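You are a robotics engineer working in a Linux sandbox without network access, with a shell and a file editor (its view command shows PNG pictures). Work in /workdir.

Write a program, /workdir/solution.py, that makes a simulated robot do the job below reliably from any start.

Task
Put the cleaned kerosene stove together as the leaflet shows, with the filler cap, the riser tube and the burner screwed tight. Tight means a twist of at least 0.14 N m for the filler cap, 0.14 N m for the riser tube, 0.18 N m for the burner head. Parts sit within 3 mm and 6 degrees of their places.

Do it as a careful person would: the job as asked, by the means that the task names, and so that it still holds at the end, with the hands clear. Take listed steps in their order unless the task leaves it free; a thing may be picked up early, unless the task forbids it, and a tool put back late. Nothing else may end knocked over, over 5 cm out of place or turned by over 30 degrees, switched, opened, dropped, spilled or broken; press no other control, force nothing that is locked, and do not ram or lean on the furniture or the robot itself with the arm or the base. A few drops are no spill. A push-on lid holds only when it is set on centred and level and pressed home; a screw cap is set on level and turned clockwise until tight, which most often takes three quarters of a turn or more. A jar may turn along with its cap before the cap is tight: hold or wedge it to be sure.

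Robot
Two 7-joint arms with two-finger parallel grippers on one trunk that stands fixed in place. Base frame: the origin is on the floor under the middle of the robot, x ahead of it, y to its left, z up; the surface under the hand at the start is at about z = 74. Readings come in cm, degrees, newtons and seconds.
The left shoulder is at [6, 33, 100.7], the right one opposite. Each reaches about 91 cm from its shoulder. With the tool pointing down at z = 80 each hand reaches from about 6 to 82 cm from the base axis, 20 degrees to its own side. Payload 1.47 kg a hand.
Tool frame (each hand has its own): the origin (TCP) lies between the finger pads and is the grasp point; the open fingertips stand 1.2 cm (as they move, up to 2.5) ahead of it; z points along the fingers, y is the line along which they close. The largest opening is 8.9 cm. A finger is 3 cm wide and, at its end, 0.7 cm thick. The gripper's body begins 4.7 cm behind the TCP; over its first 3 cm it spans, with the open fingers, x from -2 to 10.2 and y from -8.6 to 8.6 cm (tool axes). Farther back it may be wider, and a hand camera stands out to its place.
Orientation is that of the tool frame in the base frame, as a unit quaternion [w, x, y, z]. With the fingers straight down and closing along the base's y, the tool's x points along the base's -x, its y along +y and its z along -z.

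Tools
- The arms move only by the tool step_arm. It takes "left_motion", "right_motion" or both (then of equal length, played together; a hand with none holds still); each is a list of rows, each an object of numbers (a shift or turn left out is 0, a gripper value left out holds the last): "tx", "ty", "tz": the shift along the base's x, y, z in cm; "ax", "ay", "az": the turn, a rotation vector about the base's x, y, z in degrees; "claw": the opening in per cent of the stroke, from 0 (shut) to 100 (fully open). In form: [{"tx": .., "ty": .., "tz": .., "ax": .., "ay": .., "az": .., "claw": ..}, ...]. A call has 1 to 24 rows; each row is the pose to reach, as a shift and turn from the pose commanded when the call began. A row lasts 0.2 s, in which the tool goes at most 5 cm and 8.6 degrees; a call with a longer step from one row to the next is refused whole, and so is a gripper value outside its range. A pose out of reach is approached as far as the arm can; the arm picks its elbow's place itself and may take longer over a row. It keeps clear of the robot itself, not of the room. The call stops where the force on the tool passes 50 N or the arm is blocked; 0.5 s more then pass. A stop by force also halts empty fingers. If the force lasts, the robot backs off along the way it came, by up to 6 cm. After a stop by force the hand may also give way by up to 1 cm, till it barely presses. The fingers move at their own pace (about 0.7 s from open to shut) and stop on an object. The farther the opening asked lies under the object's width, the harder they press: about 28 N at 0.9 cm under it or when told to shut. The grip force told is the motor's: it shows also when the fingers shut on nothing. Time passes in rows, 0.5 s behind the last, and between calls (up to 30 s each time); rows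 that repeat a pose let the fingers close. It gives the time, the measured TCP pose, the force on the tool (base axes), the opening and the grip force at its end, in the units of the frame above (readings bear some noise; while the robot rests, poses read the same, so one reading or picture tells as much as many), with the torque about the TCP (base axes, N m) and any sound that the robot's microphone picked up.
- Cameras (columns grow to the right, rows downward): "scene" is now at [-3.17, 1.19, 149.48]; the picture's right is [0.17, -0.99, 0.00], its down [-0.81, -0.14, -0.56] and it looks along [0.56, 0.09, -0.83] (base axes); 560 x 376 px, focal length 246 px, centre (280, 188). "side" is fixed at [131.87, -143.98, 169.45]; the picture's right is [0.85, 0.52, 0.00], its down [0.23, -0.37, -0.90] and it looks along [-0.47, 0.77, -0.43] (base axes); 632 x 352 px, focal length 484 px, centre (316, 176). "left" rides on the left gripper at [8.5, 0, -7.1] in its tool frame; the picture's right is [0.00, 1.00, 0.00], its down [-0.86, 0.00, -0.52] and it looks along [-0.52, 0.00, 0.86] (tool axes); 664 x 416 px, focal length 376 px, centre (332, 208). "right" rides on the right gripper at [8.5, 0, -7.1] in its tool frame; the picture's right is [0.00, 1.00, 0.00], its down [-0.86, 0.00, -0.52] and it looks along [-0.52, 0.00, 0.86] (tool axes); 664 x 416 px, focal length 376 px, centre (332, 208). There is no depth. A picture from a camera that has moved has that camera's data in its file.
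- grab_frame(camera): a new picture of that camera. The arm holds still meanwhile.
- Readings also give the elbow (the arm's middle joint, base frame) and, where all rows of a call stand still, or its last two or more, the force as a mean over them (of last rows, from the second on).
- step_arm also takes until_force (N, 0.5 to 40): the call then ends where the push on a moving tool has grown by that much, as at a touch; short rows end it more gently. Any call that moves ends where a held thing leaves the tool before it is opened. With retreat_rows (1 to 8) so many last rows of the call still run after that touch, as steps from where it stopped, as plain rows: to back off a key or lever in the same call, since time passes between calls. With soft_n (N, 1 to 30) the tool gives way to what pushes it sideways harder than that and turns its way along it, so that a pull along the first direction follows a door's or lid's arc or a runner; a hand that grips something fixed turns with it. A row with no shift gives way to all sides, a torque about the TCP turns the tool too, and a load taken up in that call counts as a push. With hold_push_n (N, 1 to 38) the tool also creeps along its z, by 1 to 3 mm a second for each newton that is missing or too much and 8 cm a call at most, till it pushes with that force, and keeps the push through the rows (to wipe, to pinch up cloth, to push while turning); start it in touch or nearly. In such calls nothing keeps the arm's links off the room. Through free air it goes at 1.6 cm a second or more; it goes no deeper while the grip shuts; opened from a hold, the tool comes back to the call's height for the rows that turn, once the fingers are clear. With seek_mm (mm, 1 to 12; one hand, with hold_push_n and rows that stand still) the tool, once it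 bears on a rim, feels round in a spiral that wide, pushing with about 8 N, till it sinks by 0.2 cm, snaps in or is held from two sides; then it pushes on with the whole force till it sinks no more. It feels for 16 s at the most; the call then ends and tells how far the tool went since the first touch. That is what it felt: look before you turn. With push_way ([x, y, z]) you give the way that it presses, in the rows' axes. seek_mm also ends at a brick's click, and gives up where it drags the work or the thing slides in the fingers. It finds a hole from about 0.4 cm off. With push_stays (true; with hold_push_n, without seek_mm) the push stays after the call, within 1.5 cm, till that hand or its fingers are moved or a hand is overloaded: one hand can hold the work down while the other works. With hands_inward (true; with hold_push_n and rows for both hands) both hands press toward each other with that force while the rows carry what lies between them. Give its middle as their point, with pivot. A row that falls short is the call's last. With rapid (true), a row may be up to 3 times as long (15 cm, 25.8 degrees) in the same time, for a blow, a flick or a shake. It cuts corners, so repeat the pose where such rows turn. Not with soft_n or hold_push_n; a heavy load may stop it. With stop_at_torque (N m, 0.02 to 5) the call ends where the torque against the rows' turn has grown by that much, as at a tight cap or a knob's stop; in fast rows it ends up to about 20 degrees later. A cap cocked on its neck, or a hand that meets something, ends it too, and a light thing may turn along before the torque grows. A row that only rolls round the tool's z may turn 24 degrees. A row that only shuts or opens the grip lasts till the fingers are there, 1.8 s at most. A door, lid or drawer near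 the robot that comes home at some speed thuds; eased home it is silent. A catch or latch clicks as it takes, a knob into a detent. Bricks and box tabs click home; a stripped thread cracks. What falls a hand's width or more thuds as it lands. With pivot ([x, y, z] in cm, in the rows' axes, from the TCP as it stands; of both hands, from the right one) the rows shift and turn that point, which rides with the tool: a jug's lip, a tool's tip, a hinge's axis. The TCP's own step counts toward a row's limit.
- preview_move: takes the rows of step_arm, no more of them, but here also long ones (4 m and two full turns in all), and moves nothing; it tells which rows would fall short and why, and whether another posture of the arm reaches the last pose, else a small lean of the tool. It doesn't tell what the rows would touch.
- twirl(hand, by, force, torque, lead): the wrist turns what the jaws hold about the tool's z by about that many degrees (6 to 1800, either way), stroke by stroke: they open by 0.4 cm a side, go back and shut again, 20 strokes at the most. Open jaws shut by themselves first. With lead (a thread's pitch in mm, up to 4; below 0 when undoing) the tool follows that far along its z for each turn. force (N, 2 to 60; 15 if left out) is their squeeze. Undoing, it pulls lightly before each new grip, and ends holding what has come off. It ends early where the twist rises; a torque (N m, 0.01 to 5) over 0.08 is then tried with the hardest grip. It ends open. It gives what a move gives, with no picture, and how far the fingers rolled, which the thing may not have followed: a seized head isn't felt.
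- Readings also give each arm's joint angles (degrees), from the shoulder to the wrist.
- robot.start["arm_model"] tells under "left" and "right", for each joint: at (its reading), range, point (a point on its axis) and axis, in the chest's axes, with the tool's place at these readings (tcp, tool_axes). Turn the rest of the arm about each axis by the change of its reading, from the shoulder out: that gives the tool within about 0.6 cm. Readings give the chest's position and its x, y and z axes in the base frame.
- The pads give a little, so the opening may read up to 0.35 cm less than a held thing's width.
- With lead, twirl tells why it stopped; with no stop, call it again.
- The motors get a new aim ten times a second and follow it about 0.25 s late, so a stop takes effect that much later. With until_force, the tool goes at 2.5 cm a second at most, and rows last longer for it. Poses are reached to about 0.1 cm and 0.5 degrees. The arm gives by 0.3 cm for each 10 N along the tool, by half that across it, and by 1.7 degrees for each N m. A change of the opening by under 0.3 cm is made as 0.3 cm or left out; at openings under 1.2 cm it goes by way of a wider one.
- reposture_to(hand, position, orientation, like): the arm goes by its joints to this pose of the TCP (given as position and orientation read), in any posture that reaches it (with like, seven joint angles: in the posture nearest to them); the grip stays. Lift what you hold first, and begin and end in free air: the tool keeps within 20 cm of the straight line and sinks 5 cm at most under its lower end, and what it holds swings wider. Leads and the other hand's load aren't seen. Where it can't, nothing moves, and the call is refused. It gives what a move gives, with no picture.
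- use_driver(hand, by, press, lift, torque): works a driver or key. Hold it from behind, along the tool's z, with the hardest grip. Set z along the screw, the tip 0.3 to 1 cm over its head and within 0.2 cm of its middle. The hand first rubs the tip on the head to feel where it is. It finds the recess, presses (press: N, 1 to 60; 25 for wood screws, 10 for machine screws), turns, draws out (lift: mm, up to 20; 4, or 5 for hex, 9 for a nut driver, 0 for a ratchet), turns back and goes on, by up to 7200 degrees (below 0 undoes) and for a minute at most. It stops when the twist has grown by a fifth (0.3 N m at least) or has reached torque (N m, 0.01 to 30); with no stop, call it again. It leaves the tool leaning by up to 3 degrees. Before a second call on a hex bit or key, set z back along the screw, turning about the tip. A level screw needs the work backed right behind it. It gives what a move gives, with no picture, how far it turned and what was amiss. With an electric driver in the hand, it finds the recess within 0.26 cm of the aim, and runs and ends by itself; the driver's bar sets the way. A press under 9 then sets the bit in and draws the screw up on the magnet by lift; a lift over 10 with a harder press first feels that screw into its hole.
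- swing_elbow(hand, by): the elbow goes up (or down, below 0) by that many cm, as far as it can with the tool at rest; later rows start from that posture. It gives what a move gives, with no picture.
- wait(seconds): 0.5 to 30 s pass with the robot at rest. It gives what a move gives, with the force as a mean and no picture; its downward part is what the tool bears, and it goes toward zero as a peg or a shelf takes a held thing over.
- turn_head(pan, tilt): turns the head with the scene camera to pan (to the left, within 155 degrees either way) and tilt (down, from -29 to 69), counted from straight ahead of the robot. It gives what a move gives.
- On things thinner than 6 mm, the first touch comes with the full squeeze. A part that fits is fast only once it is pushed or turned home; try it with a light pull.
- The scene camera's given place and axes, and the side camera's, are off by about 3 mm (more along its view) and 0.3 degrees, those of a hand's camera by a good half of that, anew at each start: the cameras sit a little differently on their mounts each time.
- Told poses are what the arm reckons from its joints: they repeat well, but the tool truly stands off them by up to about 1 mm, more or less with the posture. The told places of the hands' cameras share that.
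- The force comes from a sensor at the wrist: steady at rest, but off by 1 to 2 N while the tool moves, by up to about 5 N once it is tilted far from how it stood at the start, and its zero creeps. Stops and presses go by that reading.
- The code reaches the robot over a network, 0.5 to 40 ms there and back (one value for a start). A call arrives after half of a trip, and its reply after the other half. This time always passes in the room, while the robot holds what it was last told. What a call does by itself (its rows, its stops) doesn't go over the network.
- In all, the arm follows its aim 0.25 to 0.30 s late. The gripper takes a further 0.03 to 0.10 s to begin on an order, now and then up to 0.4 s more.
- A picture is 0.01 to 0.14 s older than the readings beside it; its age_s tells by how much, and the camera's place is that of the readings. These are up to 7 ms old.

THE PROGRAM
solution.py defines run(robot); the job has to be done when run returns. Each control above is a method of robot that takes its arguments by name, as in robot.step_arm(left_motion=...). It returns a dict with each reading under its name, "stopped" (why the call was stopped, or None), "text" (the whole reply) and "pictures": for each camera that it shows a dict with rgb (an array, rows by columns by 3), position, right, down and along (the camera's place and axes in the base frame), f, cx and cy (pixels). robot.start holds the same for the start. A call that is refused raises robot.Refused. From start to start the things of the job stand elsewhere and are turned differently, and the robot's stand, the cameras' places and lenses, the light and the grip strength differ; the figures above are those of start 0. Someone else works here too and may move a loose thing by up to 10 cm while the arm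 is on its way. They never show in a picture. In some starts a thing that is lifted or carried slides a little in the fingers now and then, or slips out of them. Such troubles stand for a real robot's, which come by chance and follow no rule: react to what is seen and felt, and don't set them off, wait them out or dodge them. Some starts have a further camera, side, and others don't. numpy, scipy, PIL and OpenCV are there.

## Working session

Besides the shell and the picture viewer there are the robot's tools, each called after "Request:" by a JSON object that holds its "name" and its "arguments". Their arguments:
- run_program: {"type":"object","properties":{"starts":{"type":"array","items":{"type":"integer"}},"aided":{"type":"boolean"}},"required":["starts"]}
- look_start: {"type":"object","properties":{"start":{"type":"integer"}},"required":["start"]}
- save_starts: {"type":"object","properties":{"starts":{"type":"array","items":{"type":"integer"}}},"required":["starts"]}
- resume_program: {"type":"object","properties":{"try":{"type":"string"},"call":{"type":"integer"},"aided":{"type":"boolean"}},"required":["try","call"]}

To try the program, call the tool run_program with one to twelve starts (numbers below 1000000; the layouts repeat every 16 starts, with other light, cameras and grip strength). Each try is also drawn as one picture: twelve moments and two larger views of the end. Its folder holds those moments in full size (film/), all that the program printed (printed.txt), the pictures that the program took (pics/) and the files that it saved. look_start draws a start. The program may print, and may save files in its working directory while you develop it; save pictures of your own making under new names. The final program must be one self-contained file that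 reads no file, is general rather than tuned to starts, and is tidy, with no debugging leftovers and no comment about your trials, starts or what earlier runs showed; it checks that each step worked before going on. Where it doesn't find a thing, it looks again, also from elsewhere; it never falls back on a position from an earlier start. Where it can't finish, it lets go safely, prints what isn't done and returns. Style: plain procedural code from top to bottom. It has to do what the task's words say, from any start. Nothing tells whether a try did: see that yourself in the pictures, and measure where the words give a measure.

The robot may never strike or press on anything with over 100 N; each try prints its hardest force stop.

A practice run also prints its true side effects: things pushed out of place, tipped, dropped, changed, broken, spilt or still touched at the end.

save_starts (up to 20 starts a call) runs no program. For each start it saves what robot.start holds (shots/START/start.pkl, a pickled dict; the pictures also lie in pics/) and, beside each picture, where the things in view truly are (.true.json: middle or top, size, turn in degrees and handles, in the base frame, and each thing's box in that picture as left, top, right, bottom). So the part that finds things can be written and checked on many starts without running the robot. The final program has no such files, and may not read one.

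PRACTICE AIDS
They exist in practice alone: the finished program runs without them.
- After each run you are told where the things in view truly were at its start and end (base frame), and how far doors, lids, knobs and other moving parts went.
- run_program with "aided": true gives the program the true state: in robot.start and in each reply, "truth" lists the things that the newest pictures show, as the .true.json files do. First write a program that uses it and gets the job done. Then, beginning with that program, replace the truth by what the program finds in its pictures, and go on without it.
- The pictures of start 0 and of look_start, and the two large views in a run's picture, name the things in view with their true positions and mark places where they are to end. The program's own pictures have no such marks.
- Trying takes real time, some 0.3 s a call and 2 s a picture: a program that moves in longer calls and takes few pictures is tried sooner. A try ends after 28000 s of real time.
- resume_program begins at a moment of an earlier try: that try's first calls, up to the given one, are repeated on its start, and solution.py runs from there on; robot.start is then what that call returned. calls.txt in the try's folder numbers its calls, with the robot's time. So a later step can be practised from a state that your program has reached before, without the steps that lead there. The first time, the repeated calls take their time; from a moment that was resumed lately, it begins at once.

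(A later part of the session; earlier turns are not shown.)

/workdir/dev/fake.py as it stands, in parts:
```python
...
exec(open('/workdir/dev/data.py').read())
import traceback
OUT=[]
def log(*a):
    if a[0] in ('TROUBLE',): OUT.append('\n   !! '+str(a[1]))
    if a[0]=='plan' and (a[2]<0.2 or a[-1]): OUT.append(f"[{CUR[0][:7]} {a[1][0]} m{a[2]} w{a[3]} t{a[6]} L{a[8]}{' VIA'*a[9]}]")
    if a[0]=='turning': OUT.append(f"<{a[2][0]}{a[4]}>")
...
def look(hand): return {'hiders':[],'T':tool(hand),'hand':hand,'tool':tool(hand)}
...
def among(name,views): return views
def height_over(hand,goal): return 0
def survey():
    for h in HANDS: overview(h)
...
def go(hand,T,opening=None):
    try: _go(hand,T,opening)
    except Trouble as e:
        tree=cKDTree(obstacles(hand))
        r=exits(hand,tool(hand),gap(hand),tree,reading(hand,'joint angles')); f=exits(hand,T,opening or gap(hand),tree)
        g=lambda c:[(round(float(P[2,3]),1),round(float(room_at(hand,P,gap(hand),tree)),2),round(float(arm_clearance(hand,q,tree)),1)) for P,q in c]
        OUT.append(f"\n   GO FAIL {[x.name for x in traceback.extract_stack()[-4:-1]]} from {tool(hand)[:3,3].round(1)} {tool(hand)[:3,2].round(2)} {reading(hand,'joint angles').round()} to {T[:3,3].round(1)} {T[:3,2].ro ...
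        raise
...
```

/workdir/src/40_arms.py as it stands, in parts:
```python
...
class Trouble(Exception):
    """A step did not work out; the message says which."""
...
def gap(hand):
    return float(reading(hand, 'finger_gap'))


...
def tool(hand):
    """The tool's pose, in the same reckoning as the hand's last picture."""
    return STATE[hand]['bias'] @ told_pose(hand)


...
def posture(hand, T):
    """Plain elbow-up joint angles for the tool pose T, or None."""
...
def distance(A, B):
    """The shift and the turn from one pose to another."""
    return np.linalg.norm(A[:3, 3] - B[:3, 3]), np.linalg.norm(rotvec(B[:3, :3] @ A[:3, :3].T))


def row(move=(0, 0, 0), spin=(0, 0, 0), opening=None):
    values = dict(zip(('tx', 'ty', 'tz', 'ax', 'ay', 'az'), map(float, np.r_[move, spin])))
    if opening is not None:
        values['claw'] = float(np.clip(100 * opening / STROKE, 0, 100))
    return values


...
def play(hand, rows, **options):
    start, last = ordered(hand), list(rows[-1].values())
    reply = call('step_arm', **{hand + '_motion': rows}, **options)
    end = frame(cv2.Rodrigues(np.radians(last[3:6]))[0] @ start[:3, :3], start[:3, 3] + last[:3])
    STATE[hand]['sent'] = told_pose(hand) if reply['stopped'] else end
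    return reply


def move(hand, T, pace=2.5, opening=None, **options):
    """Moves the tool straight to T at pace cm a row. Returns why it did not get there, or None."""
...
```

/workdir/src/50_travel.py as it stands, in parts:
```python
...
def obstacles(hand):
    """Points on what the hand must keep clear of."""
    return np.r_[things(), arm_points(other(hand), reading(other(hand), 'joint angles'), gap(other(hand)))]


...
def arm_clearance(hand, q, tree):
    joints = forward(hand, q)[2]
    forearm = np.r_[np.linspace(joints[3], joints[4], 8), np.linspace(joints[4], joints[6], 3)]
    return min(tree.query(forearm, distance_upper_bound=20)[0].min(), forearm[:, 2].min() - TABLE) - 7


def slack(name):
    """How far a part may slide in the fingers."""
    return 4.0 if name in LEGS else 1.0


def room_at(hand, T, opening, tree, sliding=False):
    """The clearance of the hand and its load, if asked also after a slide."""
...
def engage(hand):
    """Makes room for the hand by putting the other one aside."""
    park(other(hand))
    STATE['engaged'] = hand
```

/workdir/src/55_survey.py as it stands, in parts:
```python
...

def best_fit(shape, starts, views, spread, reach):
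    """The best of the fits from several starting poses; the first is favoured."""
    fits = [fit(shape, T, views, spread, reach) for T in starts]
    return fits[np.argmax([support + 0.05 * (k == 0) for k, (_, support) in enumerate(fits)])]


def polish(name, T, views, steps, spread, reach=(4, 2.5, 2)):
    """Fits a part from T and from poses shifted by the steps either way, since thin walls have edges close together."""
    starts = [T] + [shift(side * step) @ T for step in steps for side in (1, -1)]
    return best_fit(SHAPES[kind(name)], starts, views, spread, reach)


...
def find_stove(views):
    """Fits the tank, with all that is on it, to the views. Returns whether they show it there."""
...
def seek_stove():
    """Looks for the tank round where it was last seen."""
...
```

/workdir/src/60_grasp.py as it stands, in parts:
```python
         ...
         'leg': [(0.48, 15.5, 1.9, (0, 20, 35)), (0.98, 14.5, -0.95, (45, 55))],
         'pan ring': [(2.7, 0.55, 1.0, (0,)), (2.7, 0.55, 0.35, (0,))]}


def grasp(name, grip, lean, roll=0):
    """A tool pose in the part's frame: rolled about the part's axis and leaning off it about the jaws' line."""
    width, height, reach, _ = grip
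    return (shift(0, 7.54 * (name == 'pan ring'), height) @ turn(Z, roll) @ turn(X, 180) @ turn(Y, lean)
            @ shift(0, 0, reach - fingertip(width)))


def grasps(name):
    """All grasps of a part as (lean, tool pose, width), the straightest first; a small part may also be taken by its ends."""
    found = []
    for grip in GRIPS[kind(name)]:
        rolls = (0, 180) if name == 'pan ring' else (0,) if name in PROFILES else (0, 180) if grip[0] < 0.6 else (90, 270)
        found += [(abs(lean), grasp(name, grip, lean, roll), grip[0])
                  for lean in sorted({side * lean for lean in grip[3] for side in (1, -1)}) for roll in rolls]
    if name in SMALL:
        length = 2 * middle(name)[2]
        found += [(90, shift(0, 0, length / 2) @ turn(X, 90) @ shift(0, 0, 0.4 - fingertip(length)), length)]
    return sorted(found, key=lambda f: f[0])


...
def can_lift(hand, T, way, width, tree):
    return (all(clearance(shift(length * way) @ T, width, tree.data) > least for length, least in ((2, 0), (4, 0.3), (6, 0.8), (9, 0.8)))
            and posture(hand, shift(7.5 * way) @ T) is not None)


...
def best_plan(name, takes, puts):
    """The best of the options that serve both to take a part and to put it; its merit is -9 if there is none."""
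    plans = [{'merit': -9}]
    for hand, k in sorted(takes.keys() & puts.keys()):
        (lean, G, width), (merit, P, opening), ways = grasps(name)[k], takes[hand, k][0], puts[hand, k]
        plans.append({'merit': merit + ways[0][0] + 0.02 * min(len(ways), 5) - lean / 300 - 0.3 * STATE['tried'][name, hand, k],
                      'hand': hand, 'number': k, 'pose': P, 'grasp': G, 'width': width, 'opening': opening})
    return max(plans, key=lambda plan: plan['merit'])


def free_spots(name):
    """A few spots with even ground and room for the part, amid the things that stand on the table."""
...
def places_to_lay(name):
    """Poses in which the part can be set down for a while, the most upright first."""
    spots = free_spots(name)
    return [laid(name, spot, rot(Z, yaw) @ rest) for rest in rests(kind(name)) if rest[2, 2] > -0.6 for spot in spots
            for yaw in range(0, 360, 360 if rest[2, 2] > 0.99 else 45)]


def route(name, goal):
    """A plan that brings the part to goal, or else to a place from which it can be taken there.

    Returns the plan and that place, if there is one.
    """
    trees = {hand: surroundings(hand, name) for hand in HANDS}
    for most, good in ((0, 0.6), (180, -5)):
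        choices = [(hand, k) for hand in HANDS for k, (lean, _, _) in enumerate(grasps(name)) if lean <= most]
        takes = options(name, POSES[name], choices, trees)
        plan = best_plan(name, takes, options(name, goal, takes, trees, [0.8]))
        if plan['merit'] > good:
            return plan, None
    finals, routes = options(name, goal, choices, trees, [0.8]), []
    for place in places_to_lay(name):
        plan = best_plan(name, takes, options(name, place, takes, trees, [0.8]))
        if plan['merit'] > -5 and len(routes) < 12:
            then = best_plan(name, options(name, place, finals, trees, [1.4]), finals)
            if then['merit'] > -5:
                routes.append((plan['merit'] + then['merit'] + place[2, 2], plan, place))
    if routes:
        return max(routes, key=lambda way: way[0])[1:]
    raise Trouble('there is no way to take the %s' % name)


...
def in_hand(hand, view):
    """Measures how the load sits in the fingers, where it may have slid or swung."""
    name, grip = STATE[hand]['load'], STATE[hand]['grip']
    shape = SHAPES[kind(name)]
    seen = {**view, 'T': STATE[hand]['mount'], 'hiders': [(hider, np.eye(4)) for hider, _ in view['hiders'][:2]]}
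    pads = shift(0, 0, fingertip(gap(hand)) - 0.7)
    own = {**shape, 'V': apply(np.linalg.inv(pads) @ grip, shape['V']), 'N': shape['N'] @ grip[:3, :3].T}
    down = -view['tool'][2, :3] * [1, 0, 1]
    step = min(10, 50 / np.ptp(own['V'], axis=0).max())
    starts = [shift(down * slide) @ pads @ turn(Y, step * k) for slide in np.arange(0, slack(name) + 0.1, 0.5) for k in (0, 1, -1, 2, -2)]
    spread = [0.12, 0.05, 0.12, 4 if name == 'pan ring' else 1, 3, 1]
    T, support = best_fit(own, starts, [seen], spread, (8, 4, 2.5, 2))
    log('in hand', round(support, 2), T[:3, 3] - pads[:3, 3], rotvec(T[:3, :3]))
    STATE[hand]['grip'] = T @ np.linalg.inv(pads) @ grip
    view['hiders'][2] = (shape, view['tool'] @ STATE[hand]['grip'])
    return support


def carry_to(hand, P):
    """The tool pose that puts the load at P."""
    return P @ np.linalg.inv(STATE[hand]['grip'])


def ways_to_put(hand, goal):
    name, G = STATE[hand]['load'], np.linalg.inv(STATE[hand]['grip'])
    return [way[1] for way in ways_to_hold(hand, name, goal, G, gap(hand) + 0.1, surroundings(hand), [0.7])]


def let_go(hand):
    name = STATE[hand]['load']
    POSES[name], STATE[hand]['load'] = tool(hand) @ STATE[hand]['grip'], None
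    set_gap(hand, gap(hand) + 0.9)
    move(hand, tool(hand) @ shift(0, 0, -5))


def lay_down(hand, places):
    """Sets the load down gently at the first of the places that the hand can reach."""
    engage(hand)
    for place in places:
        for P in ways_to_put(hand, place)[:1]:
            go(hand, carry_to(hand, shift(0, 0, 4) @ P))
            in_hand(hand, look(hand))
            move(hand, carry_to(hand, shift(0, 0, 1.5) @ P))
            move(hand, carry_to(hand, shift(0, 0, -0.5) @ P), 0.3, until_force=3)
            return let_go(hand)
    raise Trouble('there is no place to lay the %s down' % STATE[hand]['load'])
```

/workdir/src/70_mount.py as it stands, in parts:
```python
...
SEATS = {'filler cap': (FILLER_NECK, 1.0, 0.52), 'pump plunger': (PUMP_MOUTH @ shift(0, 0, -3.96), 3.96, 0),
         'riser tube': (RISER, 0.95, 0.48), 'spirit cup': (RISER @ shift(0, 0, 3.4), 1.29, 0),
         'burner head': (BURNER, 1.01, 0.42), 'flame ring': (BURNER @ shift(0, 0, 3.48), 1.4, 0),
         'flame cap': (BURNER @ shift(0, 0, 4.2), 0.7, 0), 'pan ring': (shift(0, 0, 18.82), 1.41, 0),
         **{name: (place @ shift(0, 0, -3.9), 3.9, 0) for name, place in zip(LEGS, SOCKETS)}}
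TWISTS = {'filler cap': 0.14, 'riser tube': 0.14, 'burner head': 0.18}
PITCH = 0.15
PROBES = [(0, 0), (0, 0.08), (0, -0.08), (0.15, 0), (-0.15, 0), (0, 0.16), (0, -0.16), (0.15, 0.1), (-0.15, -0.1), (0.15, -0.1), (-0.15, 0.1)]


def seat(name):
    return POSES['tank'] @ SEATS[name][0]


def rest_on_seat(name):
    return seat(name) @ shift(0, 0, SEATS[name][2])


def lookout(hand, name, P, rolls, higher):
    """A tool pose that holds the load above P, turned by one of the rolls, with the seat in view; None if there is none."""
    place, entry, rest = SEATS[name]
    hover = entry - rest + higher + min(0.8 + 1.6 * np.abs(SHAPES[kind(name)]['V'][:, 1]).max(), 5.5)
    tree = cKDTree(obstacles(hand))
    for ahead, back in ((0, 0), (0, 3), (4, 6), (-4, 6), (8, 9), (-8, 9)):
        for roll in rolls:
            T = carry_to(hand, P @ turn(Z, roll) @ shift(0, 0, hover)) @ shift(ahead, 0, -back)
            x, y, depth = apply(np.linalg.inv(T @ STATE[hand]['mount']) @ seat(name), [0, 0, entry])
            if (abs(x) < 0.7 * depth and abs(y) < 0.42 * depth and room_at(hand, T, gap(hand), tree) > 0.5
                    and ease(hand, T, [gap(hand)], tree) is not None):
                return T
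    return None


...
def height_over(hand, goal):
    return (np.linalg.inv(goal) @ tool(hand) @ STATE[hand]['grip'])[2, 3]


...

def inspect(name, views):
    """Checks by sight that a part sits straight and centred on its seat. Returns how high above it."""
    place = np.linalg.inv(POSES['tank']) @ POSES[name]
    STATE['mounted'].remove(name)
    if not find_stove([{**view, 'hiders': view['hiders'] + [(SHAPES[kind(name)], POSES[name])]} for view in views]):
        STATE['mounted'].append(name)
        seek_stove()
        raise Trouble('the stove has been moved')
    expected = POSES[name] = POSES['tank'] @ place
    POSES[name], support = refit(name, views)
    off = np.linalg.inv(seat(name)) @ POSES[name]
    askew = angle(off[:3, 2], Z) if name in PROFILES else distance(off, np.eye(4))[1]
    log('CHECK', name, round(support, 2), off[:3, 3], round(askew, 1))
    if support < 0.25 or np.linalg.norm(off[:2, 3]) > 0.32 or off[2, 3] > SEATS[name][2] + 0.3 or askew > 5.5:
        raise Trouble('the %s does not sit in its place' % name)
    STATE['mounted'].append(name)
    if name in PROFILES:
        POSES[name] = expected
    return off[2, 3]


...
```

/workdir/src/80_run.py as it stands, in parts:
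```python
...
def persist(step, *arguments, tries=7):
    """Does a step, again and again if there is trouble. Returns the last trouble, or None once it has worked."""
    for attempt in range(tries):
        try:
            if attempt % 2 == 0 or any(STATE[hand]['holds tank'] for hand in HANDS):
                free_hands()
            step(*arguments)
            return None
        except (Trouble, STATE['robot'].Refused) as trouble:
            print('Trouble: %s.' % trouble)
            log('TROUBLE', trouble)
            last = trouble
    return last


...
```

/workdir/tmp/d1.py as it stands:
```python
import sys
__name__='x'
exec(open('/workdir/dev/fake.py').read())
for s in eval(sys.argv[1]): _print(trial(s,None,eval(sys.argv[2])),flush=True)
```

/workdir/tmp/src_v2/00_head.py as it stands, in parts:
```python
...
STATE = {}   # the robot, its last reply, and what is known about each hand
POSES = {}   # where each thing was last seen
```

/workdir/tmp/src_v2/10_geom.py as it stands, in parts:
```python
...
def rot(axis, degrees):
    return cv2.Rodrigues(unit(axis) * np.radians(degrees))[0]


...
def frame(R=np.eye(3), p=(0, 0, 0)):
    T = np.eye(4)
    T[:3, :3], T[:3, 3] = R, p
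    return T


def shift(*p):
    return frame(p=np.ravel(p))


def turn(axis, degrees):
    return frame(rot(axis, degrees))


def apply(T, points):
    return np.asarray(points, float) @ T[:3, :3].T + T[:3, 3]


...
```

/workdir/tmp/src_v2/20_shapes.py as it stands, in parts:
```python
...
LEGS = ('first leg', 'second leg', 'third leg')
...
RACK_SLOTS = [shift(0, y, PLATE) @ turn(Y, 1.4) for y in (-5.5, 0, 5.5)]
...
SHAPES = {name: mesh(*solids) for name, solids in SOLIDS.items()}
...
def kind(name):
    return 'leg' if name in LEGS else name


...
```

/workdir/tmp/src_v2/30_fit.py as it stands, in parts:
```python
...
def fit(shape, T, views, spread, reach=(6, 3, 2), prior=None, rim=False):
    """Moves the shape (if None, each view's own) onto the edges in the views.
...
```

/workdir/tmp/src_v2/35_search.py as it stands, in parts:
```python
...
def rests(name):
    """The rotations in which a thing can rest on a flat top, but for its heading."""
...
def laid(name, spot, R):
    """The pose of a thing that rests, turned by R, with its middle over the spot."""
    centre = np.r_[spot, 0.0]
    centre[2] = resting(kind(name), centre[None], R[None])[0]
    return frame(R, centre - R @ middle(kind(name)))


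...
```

View /workdir/tmp/a.png

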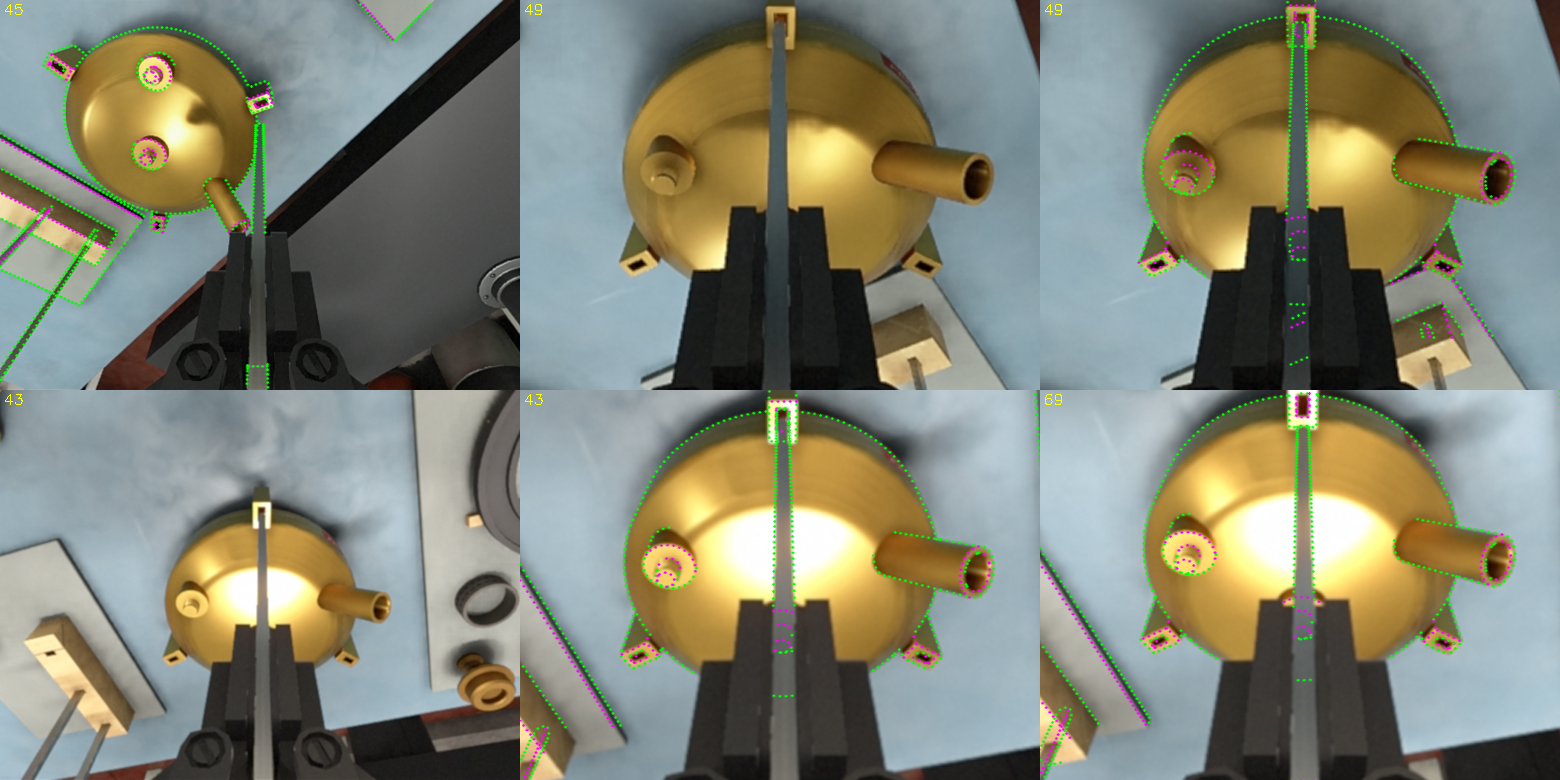

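```bash
cd /workdir && cat > dev/ed.py <<'E'
def sub(f,a,b,n=1):
    f=f if '/' in f else 'src/'+f
    s=open(f).read(); assert s.count(a)>=1,(f,a)
    if n==1: assert s.count(a)==1,(f,a,s.count(a))
    open(f,'w').write(s.replace(a,b))
def between(f,a,b,new):
    f=f if '/' in f else 'src/'+f
    s=open(f).read(); i=s.index(a); j=s.index(b,i) if b else len(s)
    open(f,'w').write(s[:i]+new+s[j:])
E
python3 - <<'E'
exec(open('dev/ed.py').read())
sub('70_mount.py',"'pan ring': (shift(0, 0, 18.82), 1.41, 0)","'pan ring': (shift(0, 0, 19.22), 1.41, 0)")
sub('70_mount.py',"(place @ shift(0, 0, -3.9), 3.9, 0)","(place @ shift(0, 0, -3.5), 3.5, 0)")
between('70_mount.py','PROBES = ','\n\n\n','')
sub('70_mount.py',"PITCH = 0.15\n\n\n\n","PITCH = 0.15\n\n\n")
between('70_mount.py','def lookout(','def inspect(','''def lookout(hand, name, P, rolls):
    """A tool pose that holds the load above P, turned by one of the rolls, with the seat in view; None if there is none."""
    entry, rest = SEATS[name][1:]
    hover = entry - rest + np.clip(0.8 + 1.6 * np.abs(SHAPES[kind(name)]['V'][:, 1]).max(), slack(name) + 1, 5.5)
    tree = cKDTree(obstacles(hand))
    for ahead, back in ((0, 0), (0, 3), (4, 6), (-4, 6), (8, 9), (-8, 9)):
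        for roll in rolls:
            T = carry_to(hand, P @ turn(Z, roll) @ shift(0, 0, hover)) @ shift(ahead, 0, -back)
            x, y, depth = apply(np.linalg.inv(T @ STATE[hand]['mount']) @ seat(name), [0, 0, entry])
            if abs(x) < 0.7 * depth and abs(y) < 0.42 * depth and room_at(hand, T, gap(hand), tree) > 0.9:
                q = posture(hand, T)
                if q is not None and arm_clearance(hand, q, tree) > 1:
                    return T
    return None


def aim(hand, name):
    """Hovers over the seat and looks at it and the load from two sides. Returns the pose at which the load will rest."""
    for _ in range(3):
        engage(hand)
        ways, views = ways_to_put(hand, rest_on_seat(name)), []
        for rolls in ((70, -70, 45, -45, 25, -25), (0,)) if ways else ():
            T = lookout(hand, name, ways[0], rolls)
            if T is not None:
                go(hand, T)
                views.append(look(hand))
                if in_hand(hand, views[-1]) < 0.22:
                    raise Trouble('the %s is not seen in the fingers' % name)
        if not views:
            raise Trouble('the %s cannot be brought to its place as it is held' % name)
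        place = np.linalg.inv(POSES['tank']) @ ways[0]
        if find_stove(views):
            return POSES['tank'] @ place
        seek_stove()
    raise Trouble('the place of the %s was not found' % name)


def put(hand, name):
    """Sets the load onto its seat and lets go."""
    goal = aim(hand, name)
    insert(hand, goal, SEATS[name][1] - SEATS[name][2])
    POSES[name] = goal
    STATE['mounted'].append(name)


''')
between('60_grasp.py','def lay_down(',None,'''def load_from(hand, goal):
    """Where the load is, in the goal's frame."""
    return (np.linalg.inv(goal) @ tool(hand) @ STATE[hand]['grip'])[:3, 3]


def lower(hand, goal, force):
    """Lowers the load along the goal's axis till it meets the force. Returns how far it is above the goal."""
    move(hand, carry_to(hand, goal @ shift(0, 0, -0.6)), 0.4, until_force=force)
    log('  lowered', round(load_from(hand, goal)[2], 2))
    return load_from(hand, goal)[2]


def probe(hand, goal, entry):
    """Lowers a leg into a slot, trying a little aside as long as it meets the rim. Returns whether it went in."""
    for dx, dy in PROBES:
        aside = goal @ shift(dx, dy, 0)
        move(hand, carry_to(hand, aside @ shift(0, 0, max(load_from(hand, goal)[2], entry) + 0.4)))
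        height = lower(hand, aside, 3)
        if 1 < height < entry - 0.3:
            height = lower(hand, aside, 8)
        if height <= 1:
            return True
    return False


def feel(hand, goal):
    """Lowers a round part onto its seat, feeling round for the way in if it meets the rim. Returns whether it went in."""
    move(hand, carry_to(hand, goal @ shift(0, 0, load_from(hand, goal)[2])))
    if lower(hand, goal, 7) > 0.22:
        play(hand, [row()] * 4, hold_push_n=9, seek_mm=4, push_way=(-goal[:3, 2]).tolist())
        log('seek', load_from(hand, goal))
    x, y, height = load_from(hand, goal)
    return height <= 0.22 or lower(hand, goal @ shift(x, y, 0), 7) <= 0.22


def insert(hand, goal, entry):
    """Brings the load straight down to the goal, which it begins to enter at the height entry, and lets go."""
    name = STATE[hand]['load']
    above = carry_to(hand, goal @ shift(0, 0, entry + slack(name) + 1))
    if np.linalg.norm(load_from(hand, goal)[:2]) > 2 or distance(tool(hand), above)[1] > 10:
        go(hand, above)
    if not (probe(hand, goal, entry) if name in LEGS else feel(hand, goal)):
        move(hand, shift(goal[:3, 2] * (entry + 2)) @ tool(hand))
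        raise Trouble('the %s did not go in' % name)
    let_go(hand)


def lay_down(hand, places):
    """Sets the load down gently at the first of the places that the hand can reach."""
    name = STATE[hand]['load']
    engage(hand)
    for place in places:
        for P in ways_to_put(hand, place)[:1]:
            in_rack = name in LEGS and P[2, 2] > 0.9
            go(hand, carry_to(hand, shift(0, 0, 8 if in_rack else 4) @ P))
            in_hand(hand, look(hand))
            if in_rack:
                return insert(hand, P, 3)
            move(hand, carry_to(hand, shift(0, 0, -0.6) @ P), 0.4, until_force=3)
            return let_go(hand)
    raise Trouble('there is no place to lay the %s down' % name)
''')
sub('60_grasp.py','''(2.7, 0.55, 0.35, (0,))]}
''','''(2.7, 0.55, 0.35, (0,))]}
PROBES = [(0, 0), (0, 0.08), (0, -0.08), (0.28, 0), (-0.28, 0), (0, 0.16), (0, -0.16), (0.28, 0.1), (-0.28, -0.1),
          (0.28, -0.1), (-0.28, 0.1), (0.55, 0), (-0.55, 0), (0, 0.25), (0, -0.25)]
''')
sub('60_grasp.py','''    spots = free_spots(name)
    return [laid(name, spot, rot(Z, yaw) @ rest) for rest in rests(kind(name)) if rest[2, 2] > -0.6 for spot in spots
            for yaw in range(0, 360, 360 if rest[2, 2] > 0.99 else 45)]''','''    spots = free_spots(name)
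    slots = [POSES['rack'] @ slot for leg, slot in zip(LEGS, RACK_SLOTS) if leg == name]
    return [laid(name, spot, rot(Z, yaw) @ rest) for rest in rests(kind(name)) if rest[2, 2] > -0.6 for spot in spots
            for yaw in range(0, 360, 360 if rest[2, 2] > 0.99 else 45)] + slots''')
sub('60_grasp.py','''    """All grasps of a part as (lean, tool pose, width), the straightest first; a small part may also be taken by its ends."""''',
'''    """All grasps of a part as (awkwardness, tool pose, width), the easiest first; a small part may also be taken by its ends.

    A grasp is awkward as far as it leans, or if it hides a leg's arm from the camera.
    """''')
sub('60_grasp.py',"found += [(abs(lean), grasp(","found += [(abs(lean) + 100 * (name in LEGS and roll == 180), grasp(")
sub('60_grasp.py',"(lean, G, width), (merit, P, opening), ways","(awkward, G, width), (merit, P, opening), ways")
sub('60_grasp.py',"- lean / 300 -","- awkward / 300 -")
sub('60_grasp.py',"for k, (lean, _, _) in enumerate(grasps(name)) if lean <= most]","for k, (awkward, _, _) in enumerate(grasps(name)) if awkward <= most]")
sub('60_grasp.py',"shift(7.5 * way)","shift(8.7 * way)")
between('60_grasp.py',"    starts = [shift(down * slide)","    log('in hand'",'''    slides = np.arange(0, slack(name) + 0.1, 0.5)
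    starts = [shift(down * slide) @ pads @ turn(Y, step * k) for k in (0, 1, -1, 2, -2) for slide in slides]
    spread = [0.12, 0.05, 0.3, 1, 0.5, 1] if name in LEGS else [0.12, 0.05, 0.12, 4 if name == 'pan ring' else 1, 3, 1]
    T, support = best_fit(own, starts, [seen], spread, (8, 4, 2.5, 2), len(slides))
''')
between('55_survey.py','def best_fit(','def polish(','''def best_fit(shape, starts, views, spread, reach, likely=1):
    """The best of the fits from several starting poses, of which the first few are more likely than the others."""
    fits = [fit(shape, T, views, spread, reach) for T in starts]
    return fits[np.argmax([support + 0.035 * (k < likely) + 0.015 * (k == 0) for k, (_, support) in enumerate(fits)])]


''')
sub('80_run.py',"attempt % 2 == 0","attempt % 3 == 0")
sub('dev/fake.py',"def height_over(hand,goal): return 0\n","")
sub('dev/fake.py',"    if a[0]=='plan' and (a[2]<0.2 or a[-1]):","    if a[0]=='plan' and (a[2]<0.2 or a[-1] or VERB):")
sub('dev/fake.py',"OUT=[]\n","OUT=[]; VERB=os.environ.get('VERB')\n")
sub('dev/fake.py',"import traceback","import traceback, os")
E
export OMP_NUM_THREADS=1 VERB=1; (python3 tmp/d1.py "range(8)" "[*LEGS,'pan ring']" > tmp/o0.txt 2>&1 &) ; python3 tmp/d1.py "range(8,16)" "[*LEGS,'pan ring']"; sleep 15; cat tmp/o0.txt; dev/build.sh dbg.py only.py
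```

```text
8: sim 174s 103 calls cpu 22s [first l l m0.8 w0.48 t2 L0] [second  l m0.47 w0.48 t2 L0] [third l l m0.84 w0.48 t2 L0] [pan rin r m0.86 w2.7 t1 L0]
9: sim 179s 104 calls cpu 21s [first l l m0.83 w0.48 t2 L0] [second  l m0.71 w0.48 t2 L0] [third l l m0.69 w0.48 t2 L0] [pan rin r m0.89 w2.7 t1 L0]
10: sim 177s 100 calls cpu 21s [first l l m0.4 w0.48 t2 L100] [second  l m0.78 w0.48 t2 L0] [third l l m0.8 w0.48 t2 L0] [pan rin r m0.84 w2.7 t1 L0]
11: sim 176s 100 calls cpu 21s [first l l m0.76 w0.48 t1 L0] [second  l m0.61 w0.48 t1 L0] [third l l m0.85 w0.48 t1 L0] [pan rin r m0.91 w2.7 t0 L0]
12: sim 173s 99 calls cpu 20s [first l l m0.44 w0.48 t1 L100] [second  l m0.8 w0.48 t1 L0] [third l l m0.82 w0.48 t1 L0] [pan rin r m0.86 w2.7 t0 L0]
13: sim 172s 101 calls cpu 23s [first l r m0.75 w0.48 t2 L0] [second  l m0.59 w0.48 t2 L0] [third l l m0.84 w0.48 t2 L0] [pan rin r m0.92 w2.7 t0 L0]
14: sim 176s 104 calls cpu 22s [first l l m0.49 w0.48 t1 L100] [second  l m0.84 w0.48 t1 L0] [third l l m0.83 w0.48 t1 L0] [pan rin r m0.9 w2.7 t1 L0]
15: sim 190s 102 calls cpu 24s [first l l m0.68 w0.48 t2 L0] [second  l m0.79 w0.48 t2 L0] [third l l m0.55 w0.48 t2 L0] [pan rin r m0.87 w2.7 t0 L0]
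0: sim 184s 99 calls cpu 25s [first l l m0.75 w0.48 t2 L0] [second  l m0.83 w0.48 t2 L0] [third l l m0.57 w0.48 t2 L0] [pan rin r m0.86 w2.7 t0 L0]
1: sim 165s 100 calls cpu 20s [first l l m0.43 w0.48 t1 L100] [second  l m0.77 w0.48 t1 L0] [third l l m0.74 w0.48 t1 L0] [pan rin r m0.91 w2.7 t0 L0]
2: sim 175s 101 calls cpu 23s [first l l m0.77 w0.48 t2 L0] [second  l m0.48 w0.48 t2 L0] [third l l m0.82 w0.48 t2 L0] [pan rin r m0.88 w2.7 t0 L0]
3: sim 186s 102 calls cpu 20s [first l l m0.79 w0.48 t1 L0] [second  l m0.64 w0.48 t1 L0] [third l l m0.66 w0.48 t1 L0] [pan rin r m0.85 w2.7 t1 L0]
4: sim 171s 102 calls cpu 22s [first l l m0.8 w0.48 t2 L0] [second  l m0.53 w0.48 t2 L0] [third l l m0.86 w0.48 t2 L0] [pan rin r m0.88 w2.7 t1 L0]
5: sim 189s 101 calls cpu 20s [first l l m0.68 w0.48 t1 L0] [second  l m0.61 w0.48 t1 L0] [third l l m0.83 w0.48 t1 L0] [pan rin r m0.81 w2.7 t0 L0]
6: sim 183s 101 calls cpu 21s [first l l m0.71 w0.48 t1 L0] [second  l m0.52 w0.48 t1 L0] [third l l m0.82 w0.48 t1 L0] [pan rin r m0.82 w2.7 t0 L0]
7: sim 181s 98 calls cpu 19s [first l l m0.35 w0.48 t1 L0] [second  l m0.78 w0.48 t1 L0] [third l l m0.78 w0.48 t1 L0] [pan rin r m0.78 w2.7 t0 L0]
```

```bash
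cd /workdir && ls && wc -l src/*.py && cat dev/build.sh dev/only.py dev/dbg.py
```

```text
dev
pics
runs
shots
solution.py
src
start0
tmp
   18 src/00_head.py
  105 src/10_geom.py
  108 src/20_shapes.py
  142 src/30_fit.py
  232 src/35_search.py
  149 src/40_arms.py
   40 src/45_camera.py
  179 src/50_travel.py
  212 src/55_survey.py
  261 src/60_grasp.py
  229 src/70_mount.py
   48 src/80_run.py
 1723 total
#!/bin/bash
# usage: build.sh [dev files appended]
cd /workdir; python3 - "$@" <<'P'
import glob,sys
s='\n'.join(open(f).read().rstrip('\n')+'\n\n' for f in sorted(glob.glob('src/*.py'))+['dev/'+a for a in sys.argv[1:]])
open('solution.py','w').write(s.rstrip('\n')+'\n')
compile(s,'solution.py','exec')
P
ORDER = (*LEGS, 'pan ring')
_persist = persist
def persist(step, *a, tries=2): return _persist(step, *a, tries=min(tries, 2))
# ---- development only: checkpoints, logging and overlays
import pickle, os, glob, time
np.set_printoptions(precision=2, suppress=True, linewidth=200)
DBG = {'calls': 0, 'views': [], 'n': 0, 'log': open('log.txt', 'w')}
def log(*a): print(*a, file=DBG['log'], flush=True)
def note(name, merit):
    log('  seen', name, round(float(merit), 2), apply(POSES[name], middle(kind(name))).round(2), 'tilt', round(angle(POSES[name][:3, 2], Z), 1), round(heading(POSES[name][:3, 0]), 1) if name not in PROFILES else '')
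def _flush():
    for k, v in DBG['views']:
        keep = {a: b for a, b in v.items() if isinstance(a, str) and a != 'hiders'}
        keep['rgb'] = cv2.imencode('.png', np.clip(v['rgb'] + .5, 0, 255).astype(np.uint8))[1]
        poses = dict(POSES)
        for h in HANDS:
            if STATE[h]['load'] and h == v['hand']: poses[STATE[h]['load']] = v['tool'] @ STATE[h]['grip']
        pickle.dump((keep, poses, v.get('load')), open('v%03d.pkl' % k, 'wb'))
    DBG['views'] = []
_call, _look = call, look
def call(control, **a):
    _flush()
    DBG['calls'] += 1
    try:
        return _call(control, **a)
    except STATE['robot'].Refused as e:
        DBG['calls'] -= 1; log('   REFUSED', control, str(e)[:150]); control = None; raise
    finally:
        if control:
            r = STATE['now']
            h = a.get('hand') or ('left' if 'left_motion' in a else 'right')
            opts = {k: v for k, v in a.items() if k not in ('hand', 'left_motion', 'right_motion', 'position', 'orientation', 'like', 'push_way')}
            log('%d %s %s %s p%s f%s m%s g%.2f/%.0f %s' % (DBG['calls'], control[:4], h[0], opts or '', reading(h, 'position'), reading(h, 'force').round(1), reading(h, 'wrist_torque'), gap(h), reading(h, 'grasp_force'), (r['stopped'] or '')[:90]))
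            if 'seek_mm' in a or 'sound' in r['text'] or 'heard' in r['text']: log('     TEXT', [l for l in r['text'].split('\n') if not l.startswith(('left_', 'right_', 'chest', 'head', 'time'))])
def look(hand):
    _flush()
    v = _look(hand); DBG['calls'] += 1; v['gap'] = gap(hand); v['load'] = STATE[hand]['load']
    DBG['views'].append((DBG['calls'], v)); log(DBG['calls'], 'look', hand)
    return v
def checkpoint(label):
    _flush()
    log('== checkpoint', label, 'call', DBG['calls'], 't', STATE['now']['time_s'], time.strftime('%H:%M:%S'))
    pickle.dump(({k: v for k, v in STATE.items() if k not in ('robot', 'now')}, POSES, DBG['calls'], {k: STATE['robot'].start[k] for k in ('arm_model', 'chest position')}), open('cp_%s.pkl' % label.replace(' ', '_'), 'wb'))
def begin(robot, cp):
    STATE.update(robot=robot, now=robot.start)
    s, p, DBG['calls'], st = pickle.load(open(glob.glob('/workdir/runs/' + cp)[0], 'rb'))
    STATE.update(s); POSES.update(p)
    for k in st: robot.start.setdefault(k, st[k])
_run = run
def run(robot):
    try: _run(robot)
    finally: _flush()
_roll = roll
def roll(hand, degrees, pace, **o):
    try: return _roll(hand, degrees, pace, **o)
    except STATE['robot'].Refused: return _roll(hand, degrees, 8.4, **o)
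```

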